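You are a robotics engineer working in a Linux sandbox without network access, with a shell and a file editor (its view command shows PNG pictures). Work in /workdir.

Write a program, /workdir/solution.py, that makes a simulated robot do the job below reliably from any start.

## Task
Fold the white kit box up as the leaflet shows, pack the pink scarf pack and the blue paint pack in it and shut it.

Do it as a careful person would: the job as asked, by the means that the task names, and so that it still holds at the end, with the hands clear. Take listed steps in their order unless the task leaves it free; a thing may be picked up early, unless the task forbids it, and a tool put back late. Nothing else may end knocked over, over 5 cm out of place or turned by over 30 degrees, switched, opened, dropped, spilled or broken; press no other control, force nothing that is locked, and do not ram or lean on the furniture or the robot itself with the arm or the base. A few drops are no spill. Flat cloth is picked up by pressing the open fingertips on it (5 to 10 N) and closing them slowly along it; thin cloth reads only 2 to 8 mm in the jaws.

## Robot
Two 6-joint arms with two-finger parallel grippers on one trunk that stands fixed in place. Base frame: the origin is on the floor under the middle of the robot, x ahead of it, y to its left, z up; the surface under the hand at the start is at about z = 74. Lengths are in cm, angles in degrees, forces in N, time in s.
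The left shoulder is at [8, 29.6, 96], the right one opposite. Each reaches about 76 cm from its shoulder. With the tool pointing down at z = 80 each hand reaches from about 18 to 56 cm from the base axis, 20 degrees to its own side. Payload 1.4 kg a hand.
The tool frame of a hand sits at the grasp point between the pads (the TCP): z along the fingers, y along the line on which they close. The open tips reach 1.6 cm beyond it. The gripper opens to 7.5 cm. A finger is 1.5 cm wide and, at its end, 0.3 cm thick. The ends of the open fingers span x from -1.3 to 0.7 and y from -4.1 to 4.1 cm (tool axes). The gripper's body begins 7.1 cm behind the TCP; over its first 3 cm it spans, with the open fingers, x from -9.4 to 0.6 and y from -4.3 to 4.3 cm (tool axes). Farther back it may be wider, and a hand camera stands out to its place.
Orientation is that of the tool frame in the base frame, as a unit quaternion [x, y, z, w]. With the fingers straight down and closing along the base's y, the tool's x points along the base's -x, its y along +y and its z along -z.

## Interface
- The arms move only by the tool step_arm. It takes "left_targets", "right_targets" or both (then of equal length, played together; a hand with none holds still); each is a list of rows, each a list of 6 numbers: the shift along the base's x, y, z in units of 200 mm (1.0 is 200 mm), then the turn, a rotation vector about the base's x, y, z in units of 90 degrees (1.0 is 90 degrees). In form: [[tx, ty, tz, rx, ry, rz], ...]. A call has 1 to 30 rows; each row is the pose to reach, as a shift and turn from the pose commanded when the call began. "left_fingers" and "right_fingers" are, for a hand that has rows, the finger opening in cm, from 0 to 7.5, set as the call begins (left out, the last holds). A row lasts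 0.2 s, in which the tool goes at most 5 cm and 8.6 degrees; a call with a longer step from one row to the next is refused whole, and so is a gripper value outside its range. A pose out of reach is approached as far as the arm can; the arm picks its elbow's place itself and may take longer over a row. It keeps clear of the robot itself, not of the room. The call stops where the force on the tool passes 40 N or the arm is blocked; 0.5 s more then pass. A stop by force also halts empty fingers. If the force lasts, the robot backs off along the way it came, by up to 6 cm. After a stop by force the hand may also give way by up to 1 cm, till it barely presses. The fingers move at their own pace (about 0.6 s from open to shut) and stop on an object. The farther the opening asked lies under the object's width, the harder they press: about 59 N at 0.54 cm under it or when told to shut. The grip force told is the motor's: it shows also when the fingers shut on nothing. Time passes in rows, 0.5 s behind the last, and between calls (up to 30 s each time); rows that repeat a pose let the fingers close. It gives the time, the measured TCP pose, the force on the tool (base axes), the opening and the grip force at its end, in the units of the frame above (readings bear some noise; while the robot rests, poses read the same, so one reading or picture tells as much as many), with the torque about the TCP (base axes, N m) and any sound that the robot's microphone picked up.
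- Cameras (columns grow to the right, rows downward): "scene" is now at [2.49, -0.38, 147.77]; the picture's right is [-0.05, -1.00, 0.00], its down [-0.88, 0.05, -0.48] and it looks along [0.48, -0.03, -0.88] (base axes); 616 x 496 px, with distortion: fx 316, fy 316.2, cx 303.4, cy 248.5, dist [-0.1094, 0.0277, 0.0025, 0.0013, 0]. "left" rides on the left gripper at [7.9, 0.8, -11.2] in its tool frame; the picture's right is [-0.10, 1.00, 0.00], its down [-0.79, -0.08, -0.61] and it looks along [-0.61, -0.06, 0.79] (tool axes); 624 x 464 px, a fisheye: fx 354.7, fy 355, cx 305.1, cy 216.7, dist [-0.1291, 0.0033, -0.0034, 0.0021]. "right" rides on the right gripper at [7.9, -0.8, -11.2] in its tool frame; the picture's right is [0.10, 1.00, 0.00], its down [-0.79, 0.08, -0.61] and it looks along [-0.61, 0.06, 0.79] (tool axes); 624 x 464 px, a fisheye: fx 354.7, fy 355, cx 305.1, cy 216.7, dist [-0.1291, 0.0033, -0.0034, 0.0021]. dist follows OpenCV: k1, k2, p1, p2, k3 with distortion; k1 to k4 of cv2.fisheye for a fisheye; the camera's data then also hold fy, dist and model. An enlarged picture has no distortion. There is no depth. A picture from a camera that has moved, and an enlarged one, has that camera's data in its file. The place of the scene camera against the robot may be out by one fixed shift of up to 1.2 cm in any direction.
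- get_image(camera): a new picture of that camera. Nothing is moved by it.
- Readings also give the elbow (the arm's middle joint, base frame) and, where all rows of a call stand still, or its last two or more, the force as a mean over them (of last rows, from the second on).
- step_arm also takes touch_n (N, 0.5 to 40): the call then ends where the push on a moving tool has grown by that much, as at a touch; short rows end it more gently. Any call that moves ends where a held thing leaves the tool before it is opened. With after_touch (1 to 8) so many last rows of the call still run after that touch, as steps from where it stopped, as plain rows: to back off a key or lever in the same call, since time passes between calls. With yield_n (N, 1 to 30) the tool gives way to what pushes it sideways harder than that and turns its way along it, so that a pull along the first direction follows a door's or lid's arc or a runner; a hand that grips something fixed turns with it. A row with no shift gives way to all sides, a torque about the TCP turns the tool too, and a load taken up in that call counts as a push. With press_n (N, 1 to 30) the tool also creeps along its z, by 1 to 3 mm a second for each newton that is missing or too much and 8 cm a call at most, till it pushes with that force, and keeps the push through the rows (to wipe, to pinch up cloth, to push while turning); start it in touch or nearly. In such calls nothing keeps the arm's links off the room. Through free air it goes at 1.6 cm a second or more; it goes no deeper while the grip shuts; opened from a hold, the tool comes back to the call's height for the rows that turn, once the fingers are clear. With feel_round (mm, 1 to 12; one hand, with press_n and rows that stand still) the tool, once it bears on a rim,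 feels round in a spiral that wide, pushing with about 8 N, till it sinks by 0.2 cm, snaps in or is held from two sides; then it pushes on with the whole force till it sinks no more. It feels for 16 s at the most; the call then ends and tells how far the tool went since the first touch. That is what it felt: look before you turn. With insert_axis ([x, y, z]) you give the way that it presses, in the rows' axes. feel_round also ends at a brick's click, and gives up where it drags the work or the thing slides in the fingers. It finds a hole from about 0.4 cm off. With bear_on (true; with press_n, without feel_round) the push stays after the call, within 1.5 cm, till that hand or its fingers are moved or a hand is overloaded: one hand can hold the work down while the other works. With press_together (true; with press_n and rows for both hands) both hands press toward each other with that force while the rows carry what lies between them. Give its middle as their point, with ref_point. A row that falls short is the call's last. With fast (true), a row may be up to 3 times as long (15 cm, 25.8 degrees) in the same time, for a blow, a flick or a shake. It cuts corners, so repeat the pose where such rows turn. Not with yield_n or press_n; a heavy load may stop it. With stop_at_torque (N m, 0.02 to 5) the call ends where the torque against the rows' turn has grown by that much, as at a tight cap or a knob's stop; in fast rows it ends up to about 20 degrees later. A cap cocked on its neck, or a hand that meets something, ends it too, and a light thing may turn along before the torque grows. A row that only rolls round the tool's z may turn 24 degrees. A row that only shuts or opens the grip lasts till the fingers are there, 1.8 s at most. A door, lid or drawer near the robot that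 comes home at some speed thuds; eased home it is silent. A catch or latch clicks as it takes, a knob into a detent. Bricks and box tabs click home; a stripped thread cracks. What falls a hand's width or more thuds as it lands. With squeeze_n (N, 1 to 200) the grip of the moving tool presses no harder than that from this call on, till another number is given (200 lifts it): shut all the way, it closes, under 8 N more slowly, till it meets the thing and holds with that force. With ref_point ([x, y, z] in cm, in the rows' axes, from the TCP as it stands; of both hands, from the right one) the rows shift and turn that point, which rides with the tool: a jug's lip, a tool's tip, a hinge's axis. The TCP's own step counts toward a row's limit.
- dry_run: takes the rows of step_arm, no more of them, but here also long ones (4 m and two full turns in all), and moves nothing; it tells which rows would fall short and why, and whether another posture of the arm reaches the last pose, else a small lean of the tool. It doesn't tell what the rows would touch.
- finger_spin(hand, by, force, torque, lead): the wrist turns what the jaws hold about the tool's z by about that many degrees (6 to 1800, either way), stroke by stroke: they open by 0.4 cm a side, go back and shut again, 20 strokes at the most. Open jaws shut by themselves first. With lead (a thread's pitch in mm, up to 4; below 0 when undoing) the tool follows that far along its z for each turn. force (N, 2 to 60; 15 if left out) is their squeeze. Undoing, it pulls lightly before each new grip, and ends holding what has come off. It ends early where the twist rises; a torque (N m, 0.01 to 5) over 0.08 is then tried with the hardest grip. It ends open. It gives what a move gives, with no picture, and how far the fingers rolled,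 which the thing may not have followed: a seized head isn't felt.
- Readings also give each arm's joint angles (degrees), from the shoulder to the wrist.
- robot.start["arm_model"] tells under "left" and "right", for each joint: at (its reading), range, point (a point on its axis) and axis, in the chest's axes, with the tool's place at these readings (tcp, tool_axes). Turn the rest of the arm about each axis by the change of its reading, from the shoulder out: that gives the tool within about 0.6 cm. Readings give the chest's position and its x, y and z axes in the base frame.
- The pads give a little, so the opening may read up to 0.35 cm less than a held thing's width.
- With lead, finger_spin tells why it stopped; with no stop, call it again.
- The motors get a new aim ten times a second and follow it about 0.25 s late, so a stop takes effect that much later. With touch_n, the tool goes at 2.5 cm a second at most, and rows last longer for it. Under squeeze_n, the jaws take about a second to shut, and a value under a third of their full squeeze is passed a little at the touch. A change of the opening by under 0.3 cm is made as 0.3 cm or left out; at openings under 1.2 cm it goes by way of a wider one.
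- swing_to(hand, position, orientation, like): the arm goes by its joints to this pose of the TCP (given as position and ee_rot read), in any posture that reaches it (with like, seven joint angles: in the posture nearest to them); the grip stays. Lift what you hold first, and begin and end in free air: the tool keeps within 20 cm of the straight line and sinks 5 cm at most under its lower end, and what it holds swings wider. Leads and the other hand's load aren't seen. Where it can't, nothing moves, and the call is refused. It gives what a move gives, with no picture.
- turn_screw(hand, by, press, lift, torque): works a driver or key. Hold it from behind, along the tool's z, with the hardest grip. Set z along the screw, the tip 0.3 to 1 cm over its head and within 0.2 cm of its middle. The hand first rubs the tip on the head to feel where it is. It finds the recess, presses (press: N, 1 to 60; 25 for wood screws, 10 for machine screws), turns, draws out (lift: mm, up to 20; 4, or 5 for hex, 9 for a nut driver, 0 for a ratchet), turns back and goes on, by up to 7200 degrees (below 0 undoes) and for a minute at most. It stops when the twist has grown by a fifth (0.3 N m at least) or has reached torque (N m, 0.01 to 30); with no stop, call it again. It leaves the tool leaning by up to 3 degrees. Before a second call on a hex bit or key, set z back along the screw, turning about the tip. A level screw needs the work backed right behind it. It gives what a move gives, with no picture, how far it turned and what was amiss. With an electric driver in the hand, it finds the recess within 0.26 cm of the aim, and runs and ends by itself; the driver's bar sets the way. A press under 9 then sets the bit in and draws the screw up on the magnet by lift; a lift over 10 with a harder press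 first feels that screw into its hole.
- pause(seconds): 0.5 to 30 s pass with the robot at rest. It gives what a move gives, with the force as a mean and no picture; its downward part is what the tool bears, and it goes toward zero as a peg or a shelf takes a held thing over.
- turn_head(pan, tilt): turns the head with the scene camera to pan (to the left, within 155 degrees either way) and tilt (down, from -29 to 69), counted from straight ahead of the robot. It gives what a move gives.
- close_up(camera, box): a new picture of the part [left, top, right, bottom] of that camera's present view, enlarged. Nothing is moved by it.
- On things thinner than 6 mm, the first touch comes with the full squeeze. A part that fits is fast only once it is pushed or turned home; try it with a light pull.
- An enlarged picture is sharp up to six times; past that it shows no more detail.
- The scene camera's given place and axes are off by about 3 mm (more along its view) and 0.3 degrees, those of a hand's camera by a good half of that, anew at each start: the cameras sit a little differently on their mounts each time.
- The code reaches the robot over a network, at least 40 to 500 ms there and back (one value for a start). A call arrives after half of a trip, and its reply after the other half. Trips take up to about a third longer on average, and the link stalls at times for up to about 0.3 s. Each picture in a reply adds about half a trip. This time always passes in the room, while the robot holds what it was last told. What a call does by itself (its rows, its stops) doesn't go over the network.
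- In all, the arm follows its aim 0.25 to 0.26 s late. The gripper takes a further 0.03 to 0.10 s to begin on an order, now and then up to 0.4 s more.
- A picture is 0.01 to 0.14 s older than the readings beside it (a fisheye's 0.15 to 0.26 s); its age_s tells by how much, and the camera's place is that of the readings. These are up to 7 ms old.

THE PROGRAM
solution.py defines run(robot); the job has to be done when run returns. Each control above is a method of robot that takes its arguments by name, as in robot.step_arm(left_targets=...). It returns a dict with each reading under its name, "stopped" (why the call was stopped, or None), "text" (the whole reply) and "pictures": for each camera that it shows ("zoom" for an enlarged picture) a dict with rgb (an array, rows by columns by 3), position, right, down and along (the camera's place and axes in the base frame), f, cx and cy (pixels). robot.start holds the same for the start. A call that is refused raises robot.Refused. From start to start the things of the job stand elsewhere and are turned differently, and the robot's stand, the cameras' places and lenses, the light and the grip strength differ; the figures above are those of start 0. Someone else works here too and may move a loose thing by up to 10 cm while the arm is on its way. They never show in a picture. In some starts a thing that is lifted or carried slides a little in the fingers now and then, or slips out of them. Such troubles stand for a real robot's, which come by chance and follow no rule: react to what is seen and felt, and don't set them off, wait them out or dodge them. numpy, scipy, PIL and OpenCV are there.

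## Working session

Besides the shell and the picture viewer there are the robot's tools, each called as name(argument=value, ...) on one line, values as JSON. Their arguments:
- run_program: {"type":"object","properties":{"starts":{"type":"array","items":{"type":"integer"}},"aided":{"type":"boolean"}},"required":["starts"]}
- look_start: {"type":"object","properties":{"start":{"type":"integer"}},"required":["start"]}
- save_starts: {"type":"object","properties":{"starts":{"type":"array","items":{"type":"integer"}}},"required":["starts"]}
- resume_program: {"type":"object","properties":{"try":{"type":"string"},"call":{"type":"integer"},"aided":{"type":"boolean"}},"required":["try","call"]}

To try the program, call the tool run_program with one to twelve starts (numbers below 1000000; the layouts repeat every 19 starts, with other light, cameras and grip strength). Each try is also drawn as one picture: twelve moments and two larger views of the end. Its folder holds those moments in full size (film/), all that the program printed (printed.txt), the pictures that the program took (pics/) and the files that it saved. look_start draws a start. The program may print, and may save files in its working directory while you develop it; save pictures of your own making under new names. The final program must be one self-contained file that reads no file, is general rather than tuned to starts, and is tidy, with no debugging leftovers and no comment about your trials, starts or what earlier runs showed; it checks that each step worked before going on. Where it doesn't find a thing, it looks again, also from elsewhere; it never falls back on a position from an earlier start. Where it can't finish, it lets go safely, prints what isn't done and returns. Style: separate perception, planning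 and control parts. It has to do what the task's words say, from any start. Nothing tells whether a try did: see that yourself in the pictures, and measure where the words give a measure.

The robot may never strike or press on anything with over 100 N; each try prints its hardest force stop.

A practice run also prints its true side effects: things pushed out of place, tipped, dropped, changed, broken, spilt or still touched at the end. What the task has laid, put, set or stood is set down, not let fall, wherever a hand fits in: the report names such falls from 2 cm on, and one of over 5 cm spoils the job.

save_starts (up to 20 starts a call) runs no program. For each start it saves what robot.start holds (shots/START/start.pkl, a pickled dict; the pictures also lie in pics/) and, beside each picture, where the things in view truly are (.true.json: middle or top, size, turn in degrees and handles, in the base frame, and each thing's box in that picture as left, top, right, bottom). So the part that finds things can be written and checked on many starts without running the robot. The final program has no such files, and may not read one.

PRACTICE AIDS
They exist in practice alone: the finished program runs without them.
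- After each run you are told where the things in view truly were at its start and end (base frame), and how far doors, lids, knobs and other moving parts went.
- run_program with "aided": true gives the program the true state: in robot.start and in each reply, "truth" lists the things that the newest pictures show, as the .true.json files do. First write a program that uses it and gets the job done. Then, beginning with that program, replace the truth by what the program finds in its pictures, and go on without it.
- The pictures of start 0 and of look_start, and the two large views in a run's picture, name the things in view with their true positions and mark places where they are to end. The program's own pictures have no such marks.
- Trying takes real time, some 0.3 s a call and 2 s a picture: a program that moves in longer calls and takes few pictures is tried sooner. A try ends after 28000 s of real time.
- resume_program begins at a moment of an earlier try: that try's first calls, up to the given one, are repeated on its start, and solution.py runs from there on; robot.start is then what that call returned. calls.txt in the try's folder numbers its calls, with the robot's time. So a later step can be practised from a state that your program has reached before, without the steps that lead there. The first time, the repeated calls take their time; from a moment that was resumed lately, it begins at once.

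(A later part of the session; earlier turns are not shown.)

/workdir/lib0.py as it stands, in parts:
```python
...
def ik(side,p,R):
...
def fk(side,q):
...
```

View /tmp/a.png

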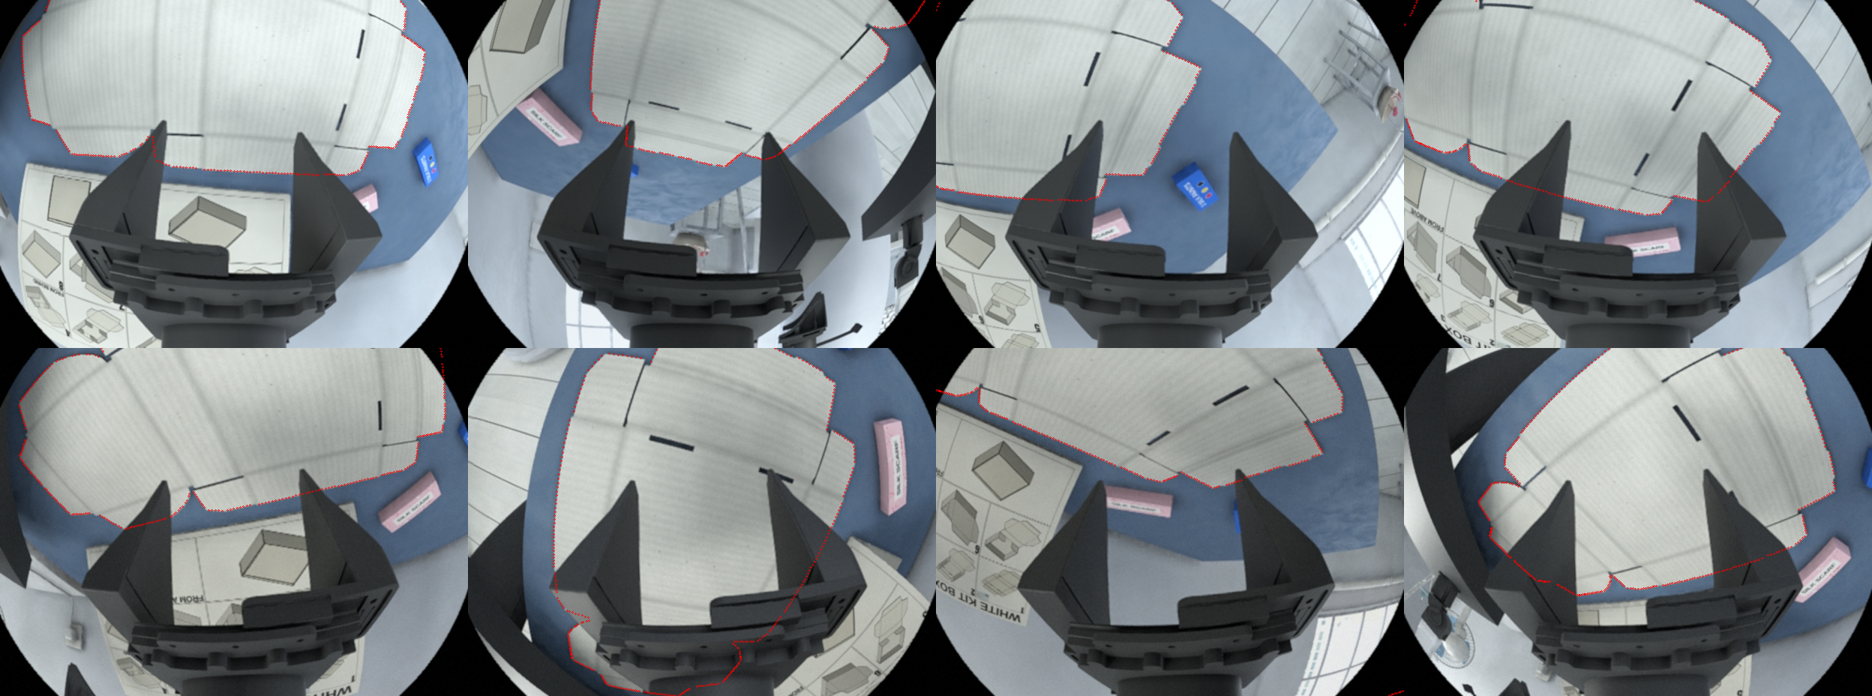

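```bash
cd /workdir; cat > tools/cal0.py <<'E'
import sys; sys.path.insert(0,'/workdir')
from lib0 import *
from scipy.optimize import least_squares
def grav(h,q):
    p,R,P,A=fk(h,q)
    pts=[(P[1]+P[2])/2,(P[2]+P[3])/2,(P[3]+P[4])/2,P[4]+R@[0,0,6]];ms=[1.5,1.,.45,.9]
    tau=np.zeros(6)
    for j in range(1,6):
        for k,(x,m) in enumerate(zip(pts,ms)):
            if k>=min(j-1,3): tau[j]+=A[j]@np.cross((x-P[j])/100,-9.81*m*Z)
    return tau
for run in sys.argv[1:]:
  res,c,a=pickle.load(open(f'runs/{run}/fit.pkl','rb'))
  for h in ['right','left']:
    D=[r for r in res if r[0]==h and np.sqrt(np.diag(r[7])[:3].sum())<.35]
    Q=[ik(h,r[1],r[2]) for r in D];G=[grav(h,q) for q in Q];LAG=[q-ik(h,*r[8]) for q,r in zip(Q,D)]
    def pred(x,i,mode):
        q=Q[i]+x[:6]
        if 'g' in mode: q=q+x[18:24]*G[i]
        if 's' in mode: q=q+x[24:30]*np.sin(np.radians(Q[i]))+x[30:36]*np.cos(np.radians(Q[i]))
        if 'b' in mode: q=q+x[36:42]*np.tanh(LAG[i]/.1)
        p,R,_,_=fk(h,q)
        if 'c' in mode: p=p+R@x[6:9];R=R@Rot.from_rotvec(np.radians(x[9:12])).as_matrix()
        if 'w' in mode:
            W=Rot.from_rotvec(np.radians(x[15:18])).as_matrix();p=W@(p-c)+c+x[12:15];R=W@R
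        return p,R
    for mode in ['','c','cw','cwg','cwgb','cwgs','cwgsb']:
        def f(x):
            o=[]
            for i,r in enumerate(D):
                p,R=pred(x,i,mode);o.append(np.r_[p-r[3],np.degrees(Rot.from_matrix(R@r[4].T).as_rotvec())/3])
            return np.r_[np.ravel(o),x[:6]*.01,x[6:12]*.2,x[12:18]*.2,x[18:]*.03]
        s=least_squares(f,np.zeros(42));e=s.fun[:6*len(D)].reshape(-1,6)
        print(run,h,len(D),mode.ljust(6),'rms',np.sqrt((e**2).mean(0))*[1,1,1,3,3,3],'q0',s.x[:6], s.x[6:18] if mode=='cw' else s.x[18:24] if mode=='cwg' else s.x[36:] if mode=='cwgb' else '')
E
python3 tools/cal0.py 014_start13 014_start16
```

```text
014_start13 right 22        rms [0.14 0.15 0.08 0.27 0.24 0.28] q0 [ 0.12  1.52 -1.7   1.12  0.95 -2.67] 
014_start13 right 22 c      rms [0.15 0.15 0.08 0.25 0.18 0.26] q0 [ 0.16  1.5  -1.83  1.39  1.05 -2.64] 
014_start13 right 22 cw     rms [0.09 0.1  0.06 0.22 0.16 0.22] q0 [ 0.05  0.59 -0.08  0.86  0.66 -2.61] [-0.05 -0.03 -0.07 -0.16 -0.34 -0.    0.6   0.31 -0.01 -0.32 -0.29  0.03]
014_start13 right 22 cwg    rms [0.08 0.09 0.05 0.18 0.12 0.22] q0 [ 0.08 -0.5  -0.2   0.97  0.68 -2.58] [0.   0.06 0.12 0.39 1.52 0.  ]
014_start13 right 22 cwgb   rms [0.07 0.08 0.05 0.18 0.12 0.2 ] q0 [ 0.11 -0.62 -0.36  1.06  0.71 -2.56] [0.1  0.04 0.04 0.07 0.04 0.06]
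014_start13 right 22 cwgs   rms [0.07 0.08 0.05 0.2  0.11 0.18] q0 [ 0.91  0.96 -0.11  0.56  0.3  -2.53] 
014_start13 right 22 cwgsb  rms [0.06 0.07 0.05 0.2  0.12 0.12] q0 [-0.05 -0.03 -0.05  0.55  0.5  -2.53] 
014_start13 left 22        rms [0.16 0.15 0.1  0.35 0.22 0.32] q0 [-0.6   1.63 -1.66  1.62  0.53  1.19] 
014_start13 left 22 c      rms [0.11 0.13 0.1  0.3  0.18 0.31] q0 [-0.61  1.86 -1.65  1.57  0.5   1.15] 
014_start13 left 22 cw     rms [0.08 0.09 0.06 0.19 0.19 0.24] q0 [-0.49  1.26 -0.47  1.57 -0.08  1.82] [-0.15 -0.01 -0.2  -0.01 -0.35 -0.    0.69 -0.15  0.11  0.18 -0.9  -0.37]
014_start13 left 22 cwg    rms [0.08 0.08 0.06 0.19 0.16 0.24] q0 [-0.52  1.15 -1.56  1.21 -0.14  1.83] [ 0.   -0.02  0.32  0.38  1.24  0.  ]
014_start13 left 22 cwgb   rms [0.06 0.07 0.05 0.19 0.16 0.18] q0 [-0.47  1.26 -1.88  1.19 -0.05  1.81] [ 0.14  0.04 -0.   -0.02  0.01 -0.04]
014_start13 left 22 cwgs   rms [0.06 0.07 0.05 0.17 0.13 0.2 ] q0 [-0.19  0.72 -3.26  1.41 -1.71  1.91] 
014_start13 left 22 cwgsb  rms [0.05 0.06 0.04 0.18 0.14 0.16] q0 [ 1.04  0.25 -2.92  1.56 -1.66  1.76] 
014_start16 right 21        rms [0.1  0.12 0.09 0.33 0.25 0.37] q0 [-0.25  0.62 -0.34  0.27  0.82  0.66] 
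014_start16 right 21 c      rms [0.1  0.12 0.09 0.26 0.18 0.32] q0 [-0.2   0.84 -0.62  0.57  0.87  0.71] 
014_start16 right 21 cw     rms [0.07 0.11 0.06 0.22 0.18 0.25] q0 [-0.32  0.42  0.49  0.04  0.13  0.99] [-0.07 -0.12 -0.08 -0.09 -0.42  0.01  0.39  0.07  0.15 -0.6  -0.63  0.16]
014_start16 right 21 cwg    rms [0.06 0.1  0.06 0.21 0.14 0.25] q0 [-0.27 -0.4   0.63  0.12  0.2   1.04] [-0.    0.05  0.03  0.3   1.13  0.  ]
014_start16 right 21 cwgb   rms [0.06 0.1  0.05 0.21 0.13 0.21] q0 [-0.28 -0.32  0.42  0.03  0.16  1.05] [ 0.1   0.04  0.01  0.    0.05 -0.08]
014_start16 right 21 cwgs   rms [0.05 0.09 0.05 0.22 0.14 0.21] q0 [-1.02  0.89  1.71 -1.52  1.39  1.2 ] 
014_start16 right 21 cwgsb  rms [0.05 0.09 0.04 0.22 0.13 0.19] q0 [-0.61  0.15  1.8  -1.73  1.08  1.16] 
014_start16 left 22        rms [0.18 0.14 0.12 0.24 0.19 0.25] q0 [-0.35  0.01  1.03 -1.4  -1.18  2.65] 
014_start16 left 22 c      rms [0.1  0.13 0.1  0.23 0.16 0.25] q0 [-0.53 -0.03  1.2  -1.42 -0.99  2.43] 
014_start16 left 22 cw     rms [0.07 0.11 0.05 0.17 0.14 0.17] q0 [-0.62  0.94  0.28 -0.99 -1.82  2.72] [-0.21 -0.2  -0.15  0.18 -0.08  0.01  0.18  0.27  0.21  0.24 -0.99 -0.26]
014_start16 left 22 cwg    rms [0.06 0.1  0.04 0.18 0.12 0.16] q0 [-0.63 -0.4  -0.47 -0.79 -1.7   2.66] [0.   0.07 0.23 0.34 1.06 0.  ]
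014_start16 left 22 cwgb   rms [0.06 0.1  0.04 0.17 0.11 0.12] q0 [-0.68 -0.21 -0.65 -0.83 -1.74  2.62] [ 0.07  0.   -0.02 -0.05  0.02  0.08]
014_start16 left 22 cwgs   rms [0.05 0.08 0.04 0.18 0.11 0.1 ] q0 [ 0.21  1.65 -1.96 -1.71 -3.1   2.53] 
014_start16 left 22 cwgsb  rms [0.05 0.09 0.04 0.17 0.1  0.09] q0 [-0.51  1.67 -2.02 -1.5  -3.25  2.57] 
```

```bash
cd /workdir && ls && cat lib0.py && cat tools/mk.sh tools/mont.py
```

```text
__pycache__
lib0.py
pics
runs
shots
solution.py
start0
tools
import json, pickle, time
import numpy as np
from scipy.spatial.transform import Rotation as Rot, Slerp
np.set_printoptions(precision=2, suppress=True, linewidth=200)
Z=np.array([0,0,1.])
def unit(v):
    v=np.asarray(v,float); return v/np.linalg.norm(v)
def rot(axis,deg): return Rot.from_rotvec(unit(axis)*np.radians(deg)).as_matrix()
def heading(deg): return np.array([np.cos(np.radians(deg)),np.sin(np.radians(deg)),0.])
def down(yaw=0.,pitch=0.,roll=0.):
    """yaw: heading of the gripper body side (-x tool); pitch>0: tips point forward; roll>0: tips point left"""
    return rot(Z,yaw)@rot([1,0,0],roll)@rot([0,1,0],-pitch)@np.diag([-1.,1,-1])
def ik(side,p,R):
    sg=1 if side=='left' else -1
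    W=np.asarray(p)+R@[-4.4,0,-16.63]-[6,30*sg,96]
    az=np.arctan2(W[1],W[0]); r=heading(np.degrees(az)); n=np.cross(Z,r)
    s=R[:,2]@n; d=unit(R[:,2]-s*n)
    e3=np.degrees(np.arctan2(d[2],d@r))
    if e3>90: e3-=360
    x=W@r-2-7.4*(d@r); z=W[2]-7.4*d[2]; L=np.hypot(x,z)
    c=(L*L+26.4**2-25.23**2)/(2*L*26.4)
    if abs(c)>1: return None
    e1=np.arctan2(z,x)+np.arccos(c)
    e2=np.degrees(np.arctan2(z-26.4*np.sin(e1),x-26.4*np.cos(e1))); e1=np.degrees(e1)
    q2=90-e1; q4=103.77-q2-e2; q5=90-q2-q4-e3
    a=np.cross(d,n)
    rho=np.degrees(np.arctan2(R[:,0]@np.cross(R[:,2],-a),-R[:,0]@a))
    return np.array([-sg*np.degrees(az),q2,q4,q5,90+sg*np.degrees(np.arcsin(s)),-sg*rho])
LO=np.array([-148,-88,2,-88,2,-118.]);HI=np.array([173,118,175,88,178,118.])
def margin(side,p,R):
    q=ik(side,p,R)
    return -99 if q is None else min((q-LO).min(),(HI-q).min())
def fk(side,q):
    sg=1 if side=='left' else -1
    r=heading(-sg*q[0]); n=np.cross(Z,r)
    e=lambda a:r*np.cos(np.radians(a))+Z*np.sin(np.radians(a))
    P0=np.array([6,30*sg,96.]);P1=P0+2*r;P2=P1+26.4*e(90-q[1]);P3=P2+25.23*e(103.77-q[1]-q[2])
    d=e(90-q[1]-q[2]-q[3]);W=P3+7.4*d;a=np.cross(d,n)
    z=rot(a,sg*(q[4]-90))@d;x=rot(z,-sg*q[5])@-a
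    R=np.stack([x,np.cross(z,x),z],1)
    return W-R@[-4.4,0,-16.63],R,np.array([P0,P1,P2,P3,W,W]),np.array([-sg*Z,n,n,n,sg*a,-sg*z])
KQ=np.array([80,80,80,10,10,10.])
def loaded(side,p,R,F,at=(0,0,1.6)):
    q=ik(side,p,R);_,_,P,A=fk(side,q);c=p+R@at
    tau=np.einsum('ij,ij->i',A,np.cross((c-P)/100,F))
    return fk(side,q+np.degrees(tau/KQ))[:2]
def exerted(side,pose,cmd,at=(0,0,1.6)):
    q=ik(side,*pose);qc=ik(side,*cmd);_,_,P,A=fk(side,q);c=pose[0]+pose[1]@at
    J=np.cross(A,(c-P)/100);w=1/np.array([.6,.9,1.1,.07,.06,.06])
    return np.linalg.lstsq(J*w[:,None],np.radians(qc-q)*KQ*w,rcond=None)[0]
def project(p,P):
    d=np.asarray(P)-np.array(p['position']);z=d@np.array(p['along']);x=d@np.array(p['right'])/z;y=d@np.array(p['down'])/z
    if p.get('model')=='radial':
        k1,k2,p1,p2,k3=p['dist'];r2=x*x+y*y;s=1+k1*r2+k2*r2*r2+k3*r2**3
        x,y=x*s+2*p1*x*y+p2*(r2+2*x*x),y*s+p1*(r2+2*y*y)+2*p2*x*y
    elif p.get('model')=='fisheye':
        r=np.hypot(x,y)+1e-9;t=np.arctan(r);k=p['dist'];s=t*(1+k[0]*t**2+k[1]*t**4+k[2]*t**6+k[3]*t**8)/r
        x,y=x*s,y*s
    return np.stack([x*p['f']+p['cx'],y*p.get('fy',p['f'])+p['cy']],-1)
class Bot:
    def __init__(s,robot):
        s.robot=robot; s.r=robot.start; s.log=[]; s.n=0; s.cam=None; s.T={}
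        s.cmd={h:s.pose(h) for h in ('left','right')}
        s.note(s.r)
    def note(s,r):
        if 'scene' in r.get('pictures',{}): s.cam=r['pictures']['scene']
        for t in r.get('truth',[]) or []: s.T[t['name'].replace('white kit box ','')]=t
        s.log.append({k:v for k,v in r.items() if k!='pictures'})
        return r
    def call(s,name,**k):
        r=getattr(s.robot,name)(**k); s.n+=1; s.note(r)
        if 'left_position' in r: s.r=r
        return r
    def pose(s,h): return np.array(s.r[h+'_position'],float),Rot.from_quat(s.r[h+'_ee_rot']).as_matrix()
    def force(s,h): return np.array(s.r[h+'_contact_force'])
    def show(s,h,tag=''):
        p,R=s.pose(h);c,C=s.cmd[h]
        print(f'[{s.n}] {tag} {h} p',p,'p-cmd',p-c,'rot',np.degrees(Rot.from_matrix(R@C.T).as_rotvec()),'F',s.force(h),'w',s.r[h+'_gripper_width'],*[l[:110] for l in s.r['text'].split('\n') if not l.startswith(('left_','right_','clock','chest','head','left joints','right joints'))])
    def move(s,left=None,right=None,lf=None,rf=None,step=4.,turn=8.,hold=0,**kw):
        paths={h:[s.cmd[h]]+[(np.asarray(p,float),R) for p,R in (w if isinstance(w,list) else [w])] for h,w in (('left',left),('right',right)) if w is not None}
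        rows={h:[] for h in paths}
        for i in range(1,len(next(iter(paths.values())))):
            n=1
            for h,P in paths.items():
                n=max(n,int(np.ceil(np.linalg.norm(P[i][0]-P[i-1][0])/step-1e-6)),int(np.ceil(np.degrees(Rot.from_matrix(P[i][1]@P[i-1][1].T).magnitude())/turn-1e-6)))
            for h,P in paths.items():
                rv=Rot.from_matrix(P[i][1]@P[i-1][1].T).as_rotvec()
                for k in range(1,n+1):
                    rows[h].append((P[i-1][0]+(P[i][0]-P[i-1][0])*k/n,Rot.from_rotvec(rv*k/n).as_matrix()@P[i-1][1]))
        for h in rows: rows[h]+=[rows[h][-1]]*hold
        N=len(next(iter(rows.values())))
        for a in range(0,N,30):
            k=dict(kw)
            for h in rows:
                c,C=s.cmd[h]
                k[h+'_targets']=[[float(x) for x in np.r_[(p-c)/20,Rot.from_matrix(R@C.T).as_rotvec()/(np.pi/2)]] for p,R in rows[h][a:a+30]]
                f=lf if h=='left' else rf
                if f is not None: k[h+'_fingers']=float(f)
            r=s.call('step_arm',**k)
            for h in rows:
                s.cmd[h]=rows[h][a:a+30][-1]
                if r['stopped'] or 'press_n' in kw or any(x.startswith(h+' hand out') for x in r):
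                    if 'press_n' not in kw: s.show(h,'STOP')
                    s.cmd[h]=s.pose(h)
            s.log[-1]['cmd']=dict(s.cmd)
            if r['stopped']: break
        return r
    def go(s,h,w,f=None,**kw):
        return s.move(**{h:w,h[0]+'f':f},**kw)
    def rel(s,h,d,f=None,**kw):
        return s.go(h,(s.cmd[h][0]+d,s.cmd[h][1]),f,**kw)
    def pic(s,c='scene'): return s.call('get_image',camera=c)['pictures'][c]
    def zoom(s,P,half=50,cam='scene'):
        c=s.cam if cam=='scene' else s.pic(cam)
        x,y=project(c,P);H,W=c['rgb'].shape[:2]
        x=np.clip(x,half,W-half);y=np.clip(y,half*.8,H-half*.8)
        return s.call('close_up',camera=cam,box=[int(x-half),int(y-half*.8),int(x+half),int(y+half*.8)])['pictures']['zoom']
    def head(s,pan,tilt):
        s.call('turn_head',pan=pan,tilt=tilt); return s.pic()
    def frame(s):
        b=s.T['white kit box'];a=b['yaw']-90
        return np.r_[b['centre'][:2],74.],a
    def angles(s,tag=''):
        b=s.T['white kit box']
        sh=lambda n:''.join(w[0] for w in n.split()).upper()
        print(f'[{s.n}] {tag} box',b['centre'],b['yaw'],b['tilt'],' '.join(f"{sh(n)}={t['now']:.0f}" for n,t in sorted(s.T.items()) if 'now' in t and abs(t['now'])>.4))
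    def save(s): pickle.dump(s.log,open('log.pkl','wb'))
def run(robot):
    b=Bot(robot)
    try: exp(b)
    finally: b.save()
#!/bin/bash
cd /workdir; cat lib0.py - > solution.py; python3 -m py_compile solution.py
import sys
from PIL import Image, ImageDraw
def mont(files,out,cols=3,scale=1.0):
    ims=[Image.open(f).convert('RGB') for f in files]
    w=int(max(i.width for i in ims)*scale);h=int(max(i.height for i in ims)*scale)
    rows=(len(ims)+cols-1)//cols
    W=Image.new('RGB',(w*min(cols,len(ims)),h*rows))
    for j,im in enumerate(ims):
        im=im.resize((int(im.width*scale),int(im.height*scale)),Image.LANCZOS)
        ImageDraw.Draw(im).text((4,4),'/'.join(files[j].split('/')[-3:]).replace('/pics','').replace('.png',''),fill=(255,0,0))
        W.paste(im,((j%cols)*w,(j//cols)*h))
    W.save(out)
if __name__=='__main__':
    mont(sys.argv[4:],sys.argv[1],int(sys.argv[2]),float(sys.argv[3]))
```

```bash
cd /workdir && cat tools/fit0.py && cat tools/cal0.py
```

```text
import sys; sys.path.insert(0,'/workdir')
from lib0 import *
import cv2
from scipy import ndimage as ndi
from scipy.optimize import least_squares
from PIL import Image
HALF=[(18.76,0),(18.76,2.93),(19.06,3.12),(19.06,6.18),(18.76,6.37),(18.76,7.99),(13.28,8.32),(13.28,8.8),(13.8,8.88),(13.8,12.45),(11.84,13.45),(7.85,13.45),(7.85,13.63),(-7.83,13.63),(-7.83,13.45),(-11.6,13.45),(-13.57,12.48),(-13.57,8.9),(-13.26,8.6),(-13.26,8.2),(-13.82,8.2),(-13.98,8.98),(-14.55,9.83),(-15.46,10.67),(-16.86,11.55),(-18.55,12.37),(-26.17,12.37),(-27.8,8.2),(-28.56,8.2),(-28.56,7.62),(-32.73,6.45),(-32.73,0)]
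OUT=np.array(HALF+[(x,-y) for x,y in HALF[::-1][1:-1]])
def samples(step=.4):
    P=[];N=[];I=[]
    for i,(a,b) in enumerate(zip(OUT,np.roll(OUT,-1,0))):
        L=np.linalg.norm(b-a)
        if L<1: continue
        t=(b-a)/L
        for s in np.arange(.3,L-.29,step): P.append(a+s*t);N.append([t[1],-t[0]]);I.append(i)
    return np.c_[P,np.full(len(P),.25)],np.c_[N,np.zeros(len(P))],np.array(I)
SP,SN,SI=samples()
def moved(cam,x):
    R=Rot.from_rotvec(x[3:]).as_matrix();c=dict(cam)
    c['position']=np.array(cam['position'])+x[:3]
    for k in('right','down','along'): c[k]=R@np.array(cam[k])
    return c
def samp(im,xy): return ndi.map_coordinates(im,[xy[...,1],xy[...,0]],order=1,mode='constant',cval=0)
def fit(cam,P,N):
    rgb=cam['rgb'].astype(float);s=rgb.sum(2)+1
    blue=(rgb[...,2]-rgb[...,0])/s
    tab=(blue>.09)&(s>120); card=(blue<.06)&(s>380)
    sc=ndi.gaussian_filter(tab*1.,2),ndi.gaussian_filter(card*1.,2)
    ok=(P-cam['position'])@cam['along']>3;P=P[ok];N=N[ok]
    best=None
    for rx in np.arange(-7,7.1,1.):
        for ry in np.arange(-7,7.1,1.):
            for rz in (-4,-2,0,2,4):
                r=np.radians(rx*cam['right']+ry*cam['down']+rz*cam['along'])
                c=moved(cam,np.r_[0,0,0,r])
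                v=(samp(sc[0],project(c,P[::2]+.6*N[::2]))*samp(sc[1],project(c,P[::2]-.6*N[::2]))).sum()
                if best is None or v>best[0]: best=v,np.r_[0,0,0,r]
    x=best[1];red=ndi.gaussian_filter(rgb[...,0],.7)
    for rng in [18,12,8,4,3]:
        c=moved(cam,x);p=project(c,P);t=project(c,P+.05*np.cross(Z,N))-p;n=np.c_[t[:,1],-t[:,0]];n/=np.linalg.norm(n,axis=1)[:,None]
        n*=np.sign(((project(c,P+.05*N)-p)*n).sum(1))[:,None]
        ds=np.arange(-rng,rng+.1,.25);L=p[:,None]+ds[None,:,None]*n[:,None]
        g=samp(red,L-n[:,None])-samp(red,L+n[:,None])
        g*=(samp(sc[0],L+7*n[:,None])>.5)*(samp(sc[1],L-5*n[:,None])>.5)
        k=g.argmax(1);good=(g.max(1)>25)&(k>0)&(k<len(ds)-1)
        q=p+ds[k][:,None]*n
        f=lambda x:np.r_[((project(moved(cam,x),P[good])-q[good])*n[good]).sum(1),x[:3]/3,x[3:]*5]
        r=least_squares(f,x,loss='soft_l1',f_scale=.7);x=r.x
    cov=np.linalg.inv(r.jac.T@r.jac)
    return x,good.sum(),np.median(np.abs(r.fun[:-6])),cov,(P[good],q[good],n[good],SI[ok][good])
if __name__=='__main__':
  for run in sys.argv[1:]:
    data,T=pickle.load(open(f'runs/{run}/data.pkl','rb'))
    c=np.r_[T['white kit box']['centre'][:2],74.];d=np.array(T['inner wall']['centre'])-T['lid']['centre'];a=np.degrees(np.arctan2(d[1],d[0]))
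    M=rot(Z,a);P=c+SP@M.T;N=SN@M.T
    res=[];ims=[]
    for h,pic,r,cmd in data:
        x,n,e,cov,obs=fit(pic,P,N)
        p=np.array(r[h+'_position']);R=Rot.from_quat(r[h+'_ee_rot']).as_matrix()
        dR=Rot.from_rotvec(x[3:]).as_matrix();pt=pic['position']+x[:3]+dR@(p-pic['position'])
        res.append((h,p,R,pt,dR@R,n,e,cov,cmd,obs,{k:v for k,v in pic.items() if k!='rgb'},x))
        im=pic['rgb'].copy()
        for u,v in project(moved(pic,x),P):
            if 0<u<624 and 0<v<464: cv2.circle(im,(int(u),int(v)),1,(255,0,0))
        ims.append(im)
        if len(res)%4==0: print(h,'dp',pt-p,'dR',np.degrees(x[3:]),n,round(e,2))
    pickle.dump((res,c,a),open(f'runs/{run}/fit.pkl','wb'))
    Image.fromarray(np.vstack([np.hstack(ims[i:i+16:4]) for i in (0,24)])).resize((1872,696)).save('/tmp/a.png')
import sys; sys.path.insert(0,'/workdir')
from lib0 import *
from scipy.optimize import least_squares
def grav(h,q):
    p,R,P,A=fk(h,q)
    pts=[(P[1]+P[2])/2,(P[2]+P[3])/2,(P[3]+P[4])/2,P[4]+R@[0,0,6]];ms=[1.5,1.,.45,.9]
    tau=np.zeros(6)
    for j in range(1,6):
        for k,(x,m) in enumerate(zip(pts,ms)):
            if k>=min(j-1,3): tau[j]+=A[j]@np.cross((x-P[j])/100,-9.81*m*Z)
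    return tau
for run in sys.argv[1:]:
  res,c,a=pickle.load(open(f'runs/{run}/fit.pkl','rb'))
  for h in ['right','left']:
    D=[r for r in res if r[0]==h and np.sqrt(np.diag(r[7])[:3].sum())<.35]
    Q=[ik(h,r[1],r[2]) for r in D];G=[grav(h,q) for q in Q];LAG=[q-ik(h,*r[8]) for q,r in zip(Q,D)]
    def pred(x,i,mode):
        q=Q[i]+x[:6]
        if 'g' in mode: q=q+x[18:24]*G[i]
        if 's' in mode: q=q+x[24:30]*np.sin(np.radians(Q[i]))+x[30:36]*np.cos(np.radians(Q[i]))
        if 'b' in mode: q=q+x[36:42]*np.tanh(LAG[i]/.1)
        p,R,_,_=fk(h,q)
        if 'c' in mode: p=p+R@x[6:9];R=R@Rot.from_rotvec(np.radians(x[9:12])).as_matrix()
        if 'w' in mode:
            W=Rot.from_rotvec(np.radians(x[15:18])).as_matrix();p=W@(p-c)+c+x[12:15];R=W@R
        return p,R
    for mode in ['','c','cw','cwg','cwgb','cwgs','cwgsb']:
        def f(x):
            o=[]
            for i,r in enumerate(D):
                p,R=pred(x,i,mode);o.append(np.r_[p-r[3],np.degrees(Rot.from_matrix(R@r[4].T).as_rotvec())/3])
            return np.r_[np.ravel(o),x[:6]*.01,x[6:12]*.2,x[12:18]*.2,x[18:]*.03]
        s=least_squares(f,np.zeros(42));e=s.fun[:6*len(D)].reshape(-1,6)
        print(run,h,len(D),mode.ljust(6),'rms',np.sqrt((e**2).mean(0))*[1,1,1,3,3,3],'q0',s.x[:6], s.x[6:18] if mode=='cw' else s.x[18:24] if mode=='cwg' else s.x[36:] if mode=='cwgb' else '')
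```

View /workdir/start0/pics/000_scene.png

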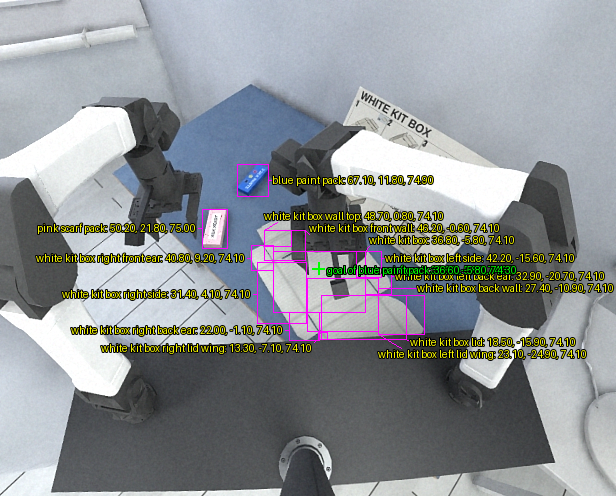

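```bash
cd /workdir && ls shots/13 shots/13/pics runs runs/012* runs/012*/pics pics && python3 -c "
import json,glob
f=sorted(glob.glob('shots/13/**/*.true.json',recursive=True));print(f)
d=json.load(open([x for x in f if 'scene' in x][0]))
for t in (d if isinstance(d,list) else d.get('things',d)): print(t)
" | cut -c1-700; cat runs/012*/printed.txt | cut -c1-250
```

```text
pics:

runs:
002_start13
003_start13
004_start13
005_start13
006_start13
007_start13
008_start13
009_start13
010_start13
011_start13
012_start13
013_start13
014_start13
014_start16

runs/012_start13:
calls.txt
film
film.png
log.pkl
pics
printed.txt
solution.py

runs/012_start13/pics:
000_left.json
000_left.png
000_right.json
000_right.png
000_scene.json
000_scene.png
003_scene.json
003_scene.png
012_zoom.json
012_zoom.png
015_zoom.json
015_zoom.png

shots/13:
pics
start.pkl

shots/13/pics:
000_left.json
000_left.png
000_left.true.json
000_right.json
000_right.png
000_right.true.json
000_scene.json
000_scene.png
000_scene.true.json
['shots/13/pics/000_left.true.json', 'shots/13/pics/000_right.true.json', 'shots/13/pics/000_scene.true.json']
{'name': 'white kit box', 'centre': [43.2, -8.0, 74.1], 'size': [17.3, 16.3, 0.3], 'yaw': 135.0, 'tilt': 0, 'foot_top_z': [74.0, 74.3], 'box': [292, 235, 392, 322]}
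{'name': 'pink scarf pack', 'centre': [57.3, 15.2, 75.0], 'size': [11.5, 4.8, 2.0], 'yaw': 109.0, 'tilt': 0, 'foot_top_z': [74.0, 76.0], 'box': [231, 209, 276, 238]}
{'name': 'white kit box inside', 'top': [43.1, -8.1, 74.3], 'size': [14.6, 12.6], 'yaw': 135.0}
{'name': 'blue paint pack', 'centre': [69.4, 18.1, 74.9], 'size': [11.0, 4.0, 1.8], 'yaw': 127.0, 'tilt': 0, 'foot_top_z': [74.0, 75.8], 'box': [226, 174, 268, 203]}
{'name': 'white kit box back wall', 'centre': [35.6, -15.6, 74.1], 'moves': 'turns', 'axis': [-0.71, 0.7, 0.0], 'pivot': [37.5, -13.8, 74.1], 'now': -0.0, 'shut_open': [90.0, 0.0], 'box': [342, 276, 407, 339]}
{'name': 'white kit box right back ear', 'centre': [27.7, -7.7, 74.1], 'handles': [[26.5, -9.6, 74.1]], 'moves': 'turns', 'axis': [-0.71, 0.7, 0.0], 'pivot': [29.7, -5.6, 74.1], 'now': 0.0, 'shut_open': [90.0, 0.0], 'box': [325, 322, 360, 352]}
{'name': 'white kit box lid', 'centre': [28.5, -22.9, 74.1], 'moves': 'turns', 'axis': [-0.71, 0.7, 0.0], 'pivot': [33.9, -17.4, 74.1], 'now': 0.0, 'shut_open': [90.0, 0.0], 'box': [360, 293, 461, 383]}
{'name': 'white kit box right lid wing', 'centre': [21.0, -16.0, 74.1], 'handles': [[19.1, -15.7, 74.1]], 'moves': 'turns', 'axis': [0.7, 0.71, 0.0], 'pivot': [22.6, -17.1, 74.1], 'now': 0.0, 'shut_open': [90.0, 0.0], 'box': [359, 339, 408, 383]}
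{'name': 'white kit box right side', 'centre': [35.2, -0.1, 74.1], 'moves': 'turns', 'axis': [0.7, 0.71, 0.0], 'pivot': [37.0, -1.9, 74.1], 'now': 0.0, 'shut_open': [90.0, 0.0], 'box': [277, 276, 341, 337]}
{'name': 'white kit box right front ear', 'centre': [42.8, 7.5, 74.1], 'handles': [[44.7, 8.8, 74.1]], 'moves': 'turns', 'axis': [0.71, -0.7, 0.0], 'pivot': [40.7, 5.5, 74.1], 'now': -0.0, 'shut_open': [90.0, 0.0], 'box': [265, 261, 292, 289]}
{'name': 'white kit box left back ear', 'centre': [43.7, -23.5, 74.1], 'handles': [[41.4, -24.3, 74.1]], 'moves': 'turns', 'axis': [-0.71, 0.7, 0.0], 'pivot': [45.7, -21.5, 74.1], 'now': 0.0, 'shut_open': [90.0, 0.0], 'box': [391, 267, 419, 289]}
{'name': 'white kit box left lid wing', 'centre': [35.5, -30.3, 74.1], 'handles': [[35.7, -32.2, 74.1]], 'moves': 'turns', 'axis': [-0.7, -0.71, 0.0], 'pivot': [34.3, -28.6, 74.1], 'now': 0.0, 'shut_open': [90.0, 0.0], 'box': [424, 291, 463, 333]}
{'name': 'white kit box lid flap', 'centre': [21.6, -29.8, 74.1], 'handles': [[20.7, -30.8, 74.1]], 'moves': 'turns', 'axis': [-0.71, 0.7, 0.0], 'pivot': [23.1, -28.3, 74.1], 'now': 0.0, 'shut_open': [90.0, 0.0], 'box': [422, 337, 472, 383]}
{'name': 'white kit box left side', 'centre': [51.2, -15.9, 74.1], 'moves': 'turns', 'axis': [-0.7, -0.71, 0.0], 'pivot': [49.3, -14.1, 74.1], 'now': 0.0, 'shut_open': [90.0, 0.0], 'box': [344, 232, 398, 274]}
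{'name': 'white kit box front wall', 'centre': [50.7, -0.4, 74.1], 'moves': 'turns', 'axis': [0.71, -0.7, 0.0], 'pivot': [48.9, -2.2, 74.1], 'now': -0.0, 'shut_open': [90.0, 0.0], 'box': [278, 223, 342, 275]}
{'name': 'white kit box wall top', 'centre': [52.8, 1.7, 74.1], 'moves': 'turns', 'axis': [0.71, -0.7, 0.0], 'pivot': [52.5, 1.4, 74.1], 'now': -0.0, 'shut_open': [90.0, 0.0], 'box': [278, 222, 327, 261]}
[5] outer in [0.05 7.55 1.19] out [ 0.05 14.06  0.21] Fq [-0.88 -1.31 -4.87] w 6.59 0.4 RS 0.0 [43.2, -8.0, 74.1] 0 8.6
[7] inner in [0.03 7.54 0.61] out [ 0.05 14.11  1.04] Fq [-0.6  -0.68 -3.58] w 6.59 0.0 RS 0.0 [43.2, -8.0, 74.1] 0 -3.8
[9]  in [0.04 7.6  0.92] out [ 0.04 14.18  0.43] Fq [-0.41 -0.17 -1.18] w 6.59 0.0 RS 0.0 [43.2, -8.0, 74.1] 0 4.3
[10] press in [0.13 7.99 0.36] out [ 0.14 14.56 -0.03] Fq [ -0.18   0.03 -17.4 ] w 6.59 0.1 RS 0.0 [43.2, -8.0, 74.1] 0 3.4
[12] squeeze in [0.08 8.13 0.34] out [ 0.09 13.83  0.03] Fq [ -0.12  -0.1  -17.47] w 5.7 11.1 RS 0.6 [43.1, -7.9, 74.1] 0 3.1
[14]  in [-0.01  8.54  0.3 ] out [ 0.01 14.   -0.02] Fq [  0.14   1.99 -17.08] w 5.47 11.2 RS 0.0 [43.1, -7.9, 74.1] 0 3.3
[15]  in [-0.02  8.5   0.29] out [ 0.   13.96  0.33] Fq [  0.22   2.18 -17.06] w 5.46 10.8 RS 4.2 [43.1, -7.9, 74.1] 0 -0.4
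[16]  in [-0.03  8.48  0.31] out [-0.01 13.92  0.7 ] Fq [  0.3    2.35 -17.26] w 5.46 8.8 RS 8.4 [43.1, -7.9, 74.1] 0 -4.1
[17]  in [0.03 8.38 0.3 ] out [ 0.04 13.72  1.23] Fq [  0.2    2.32 -17.19] w 5.42 8.0 RS 15.1 [43.1, -7.9, 74.1] 0 -9.9
[18]  in [-0.03  8.27  0.32] out [-0.01 13.44  1.8 ] Fq [  0.12   1.97 -16.98] w 5.38 6.0 RS 21.8 [43.1, -7.9, 74.1] 0 -15.9
Traceback (most recent call last):
  File "solution.py", line 130, in run
    try: exp(b)
         ~~~^^^
  File "solution.py", line 161, in exp
    b.move(left=P(y,hi,t0-th,18,w),turn=2);st()
                ~^^^^^^^^^^^^^^^^^
  File "solution.py", line 147, in P
    return loaded('left',B(0,y,z)-L@at,L,-F*Z,at*[1,0,1] if mid else at)
  File "solution.py", line 44, in loaded
    q=ik(side,p,R);_,_,P,A=fk(side,q);c=p+R@at
                           ~~^^^^^^^^
  File "solution.py", line 35, in fk
    r=heading(-sg*q[0]); n=np.cross(Z,r)
                  ~^^^
TypeError: 'NoneType' object is not subscriptable
```

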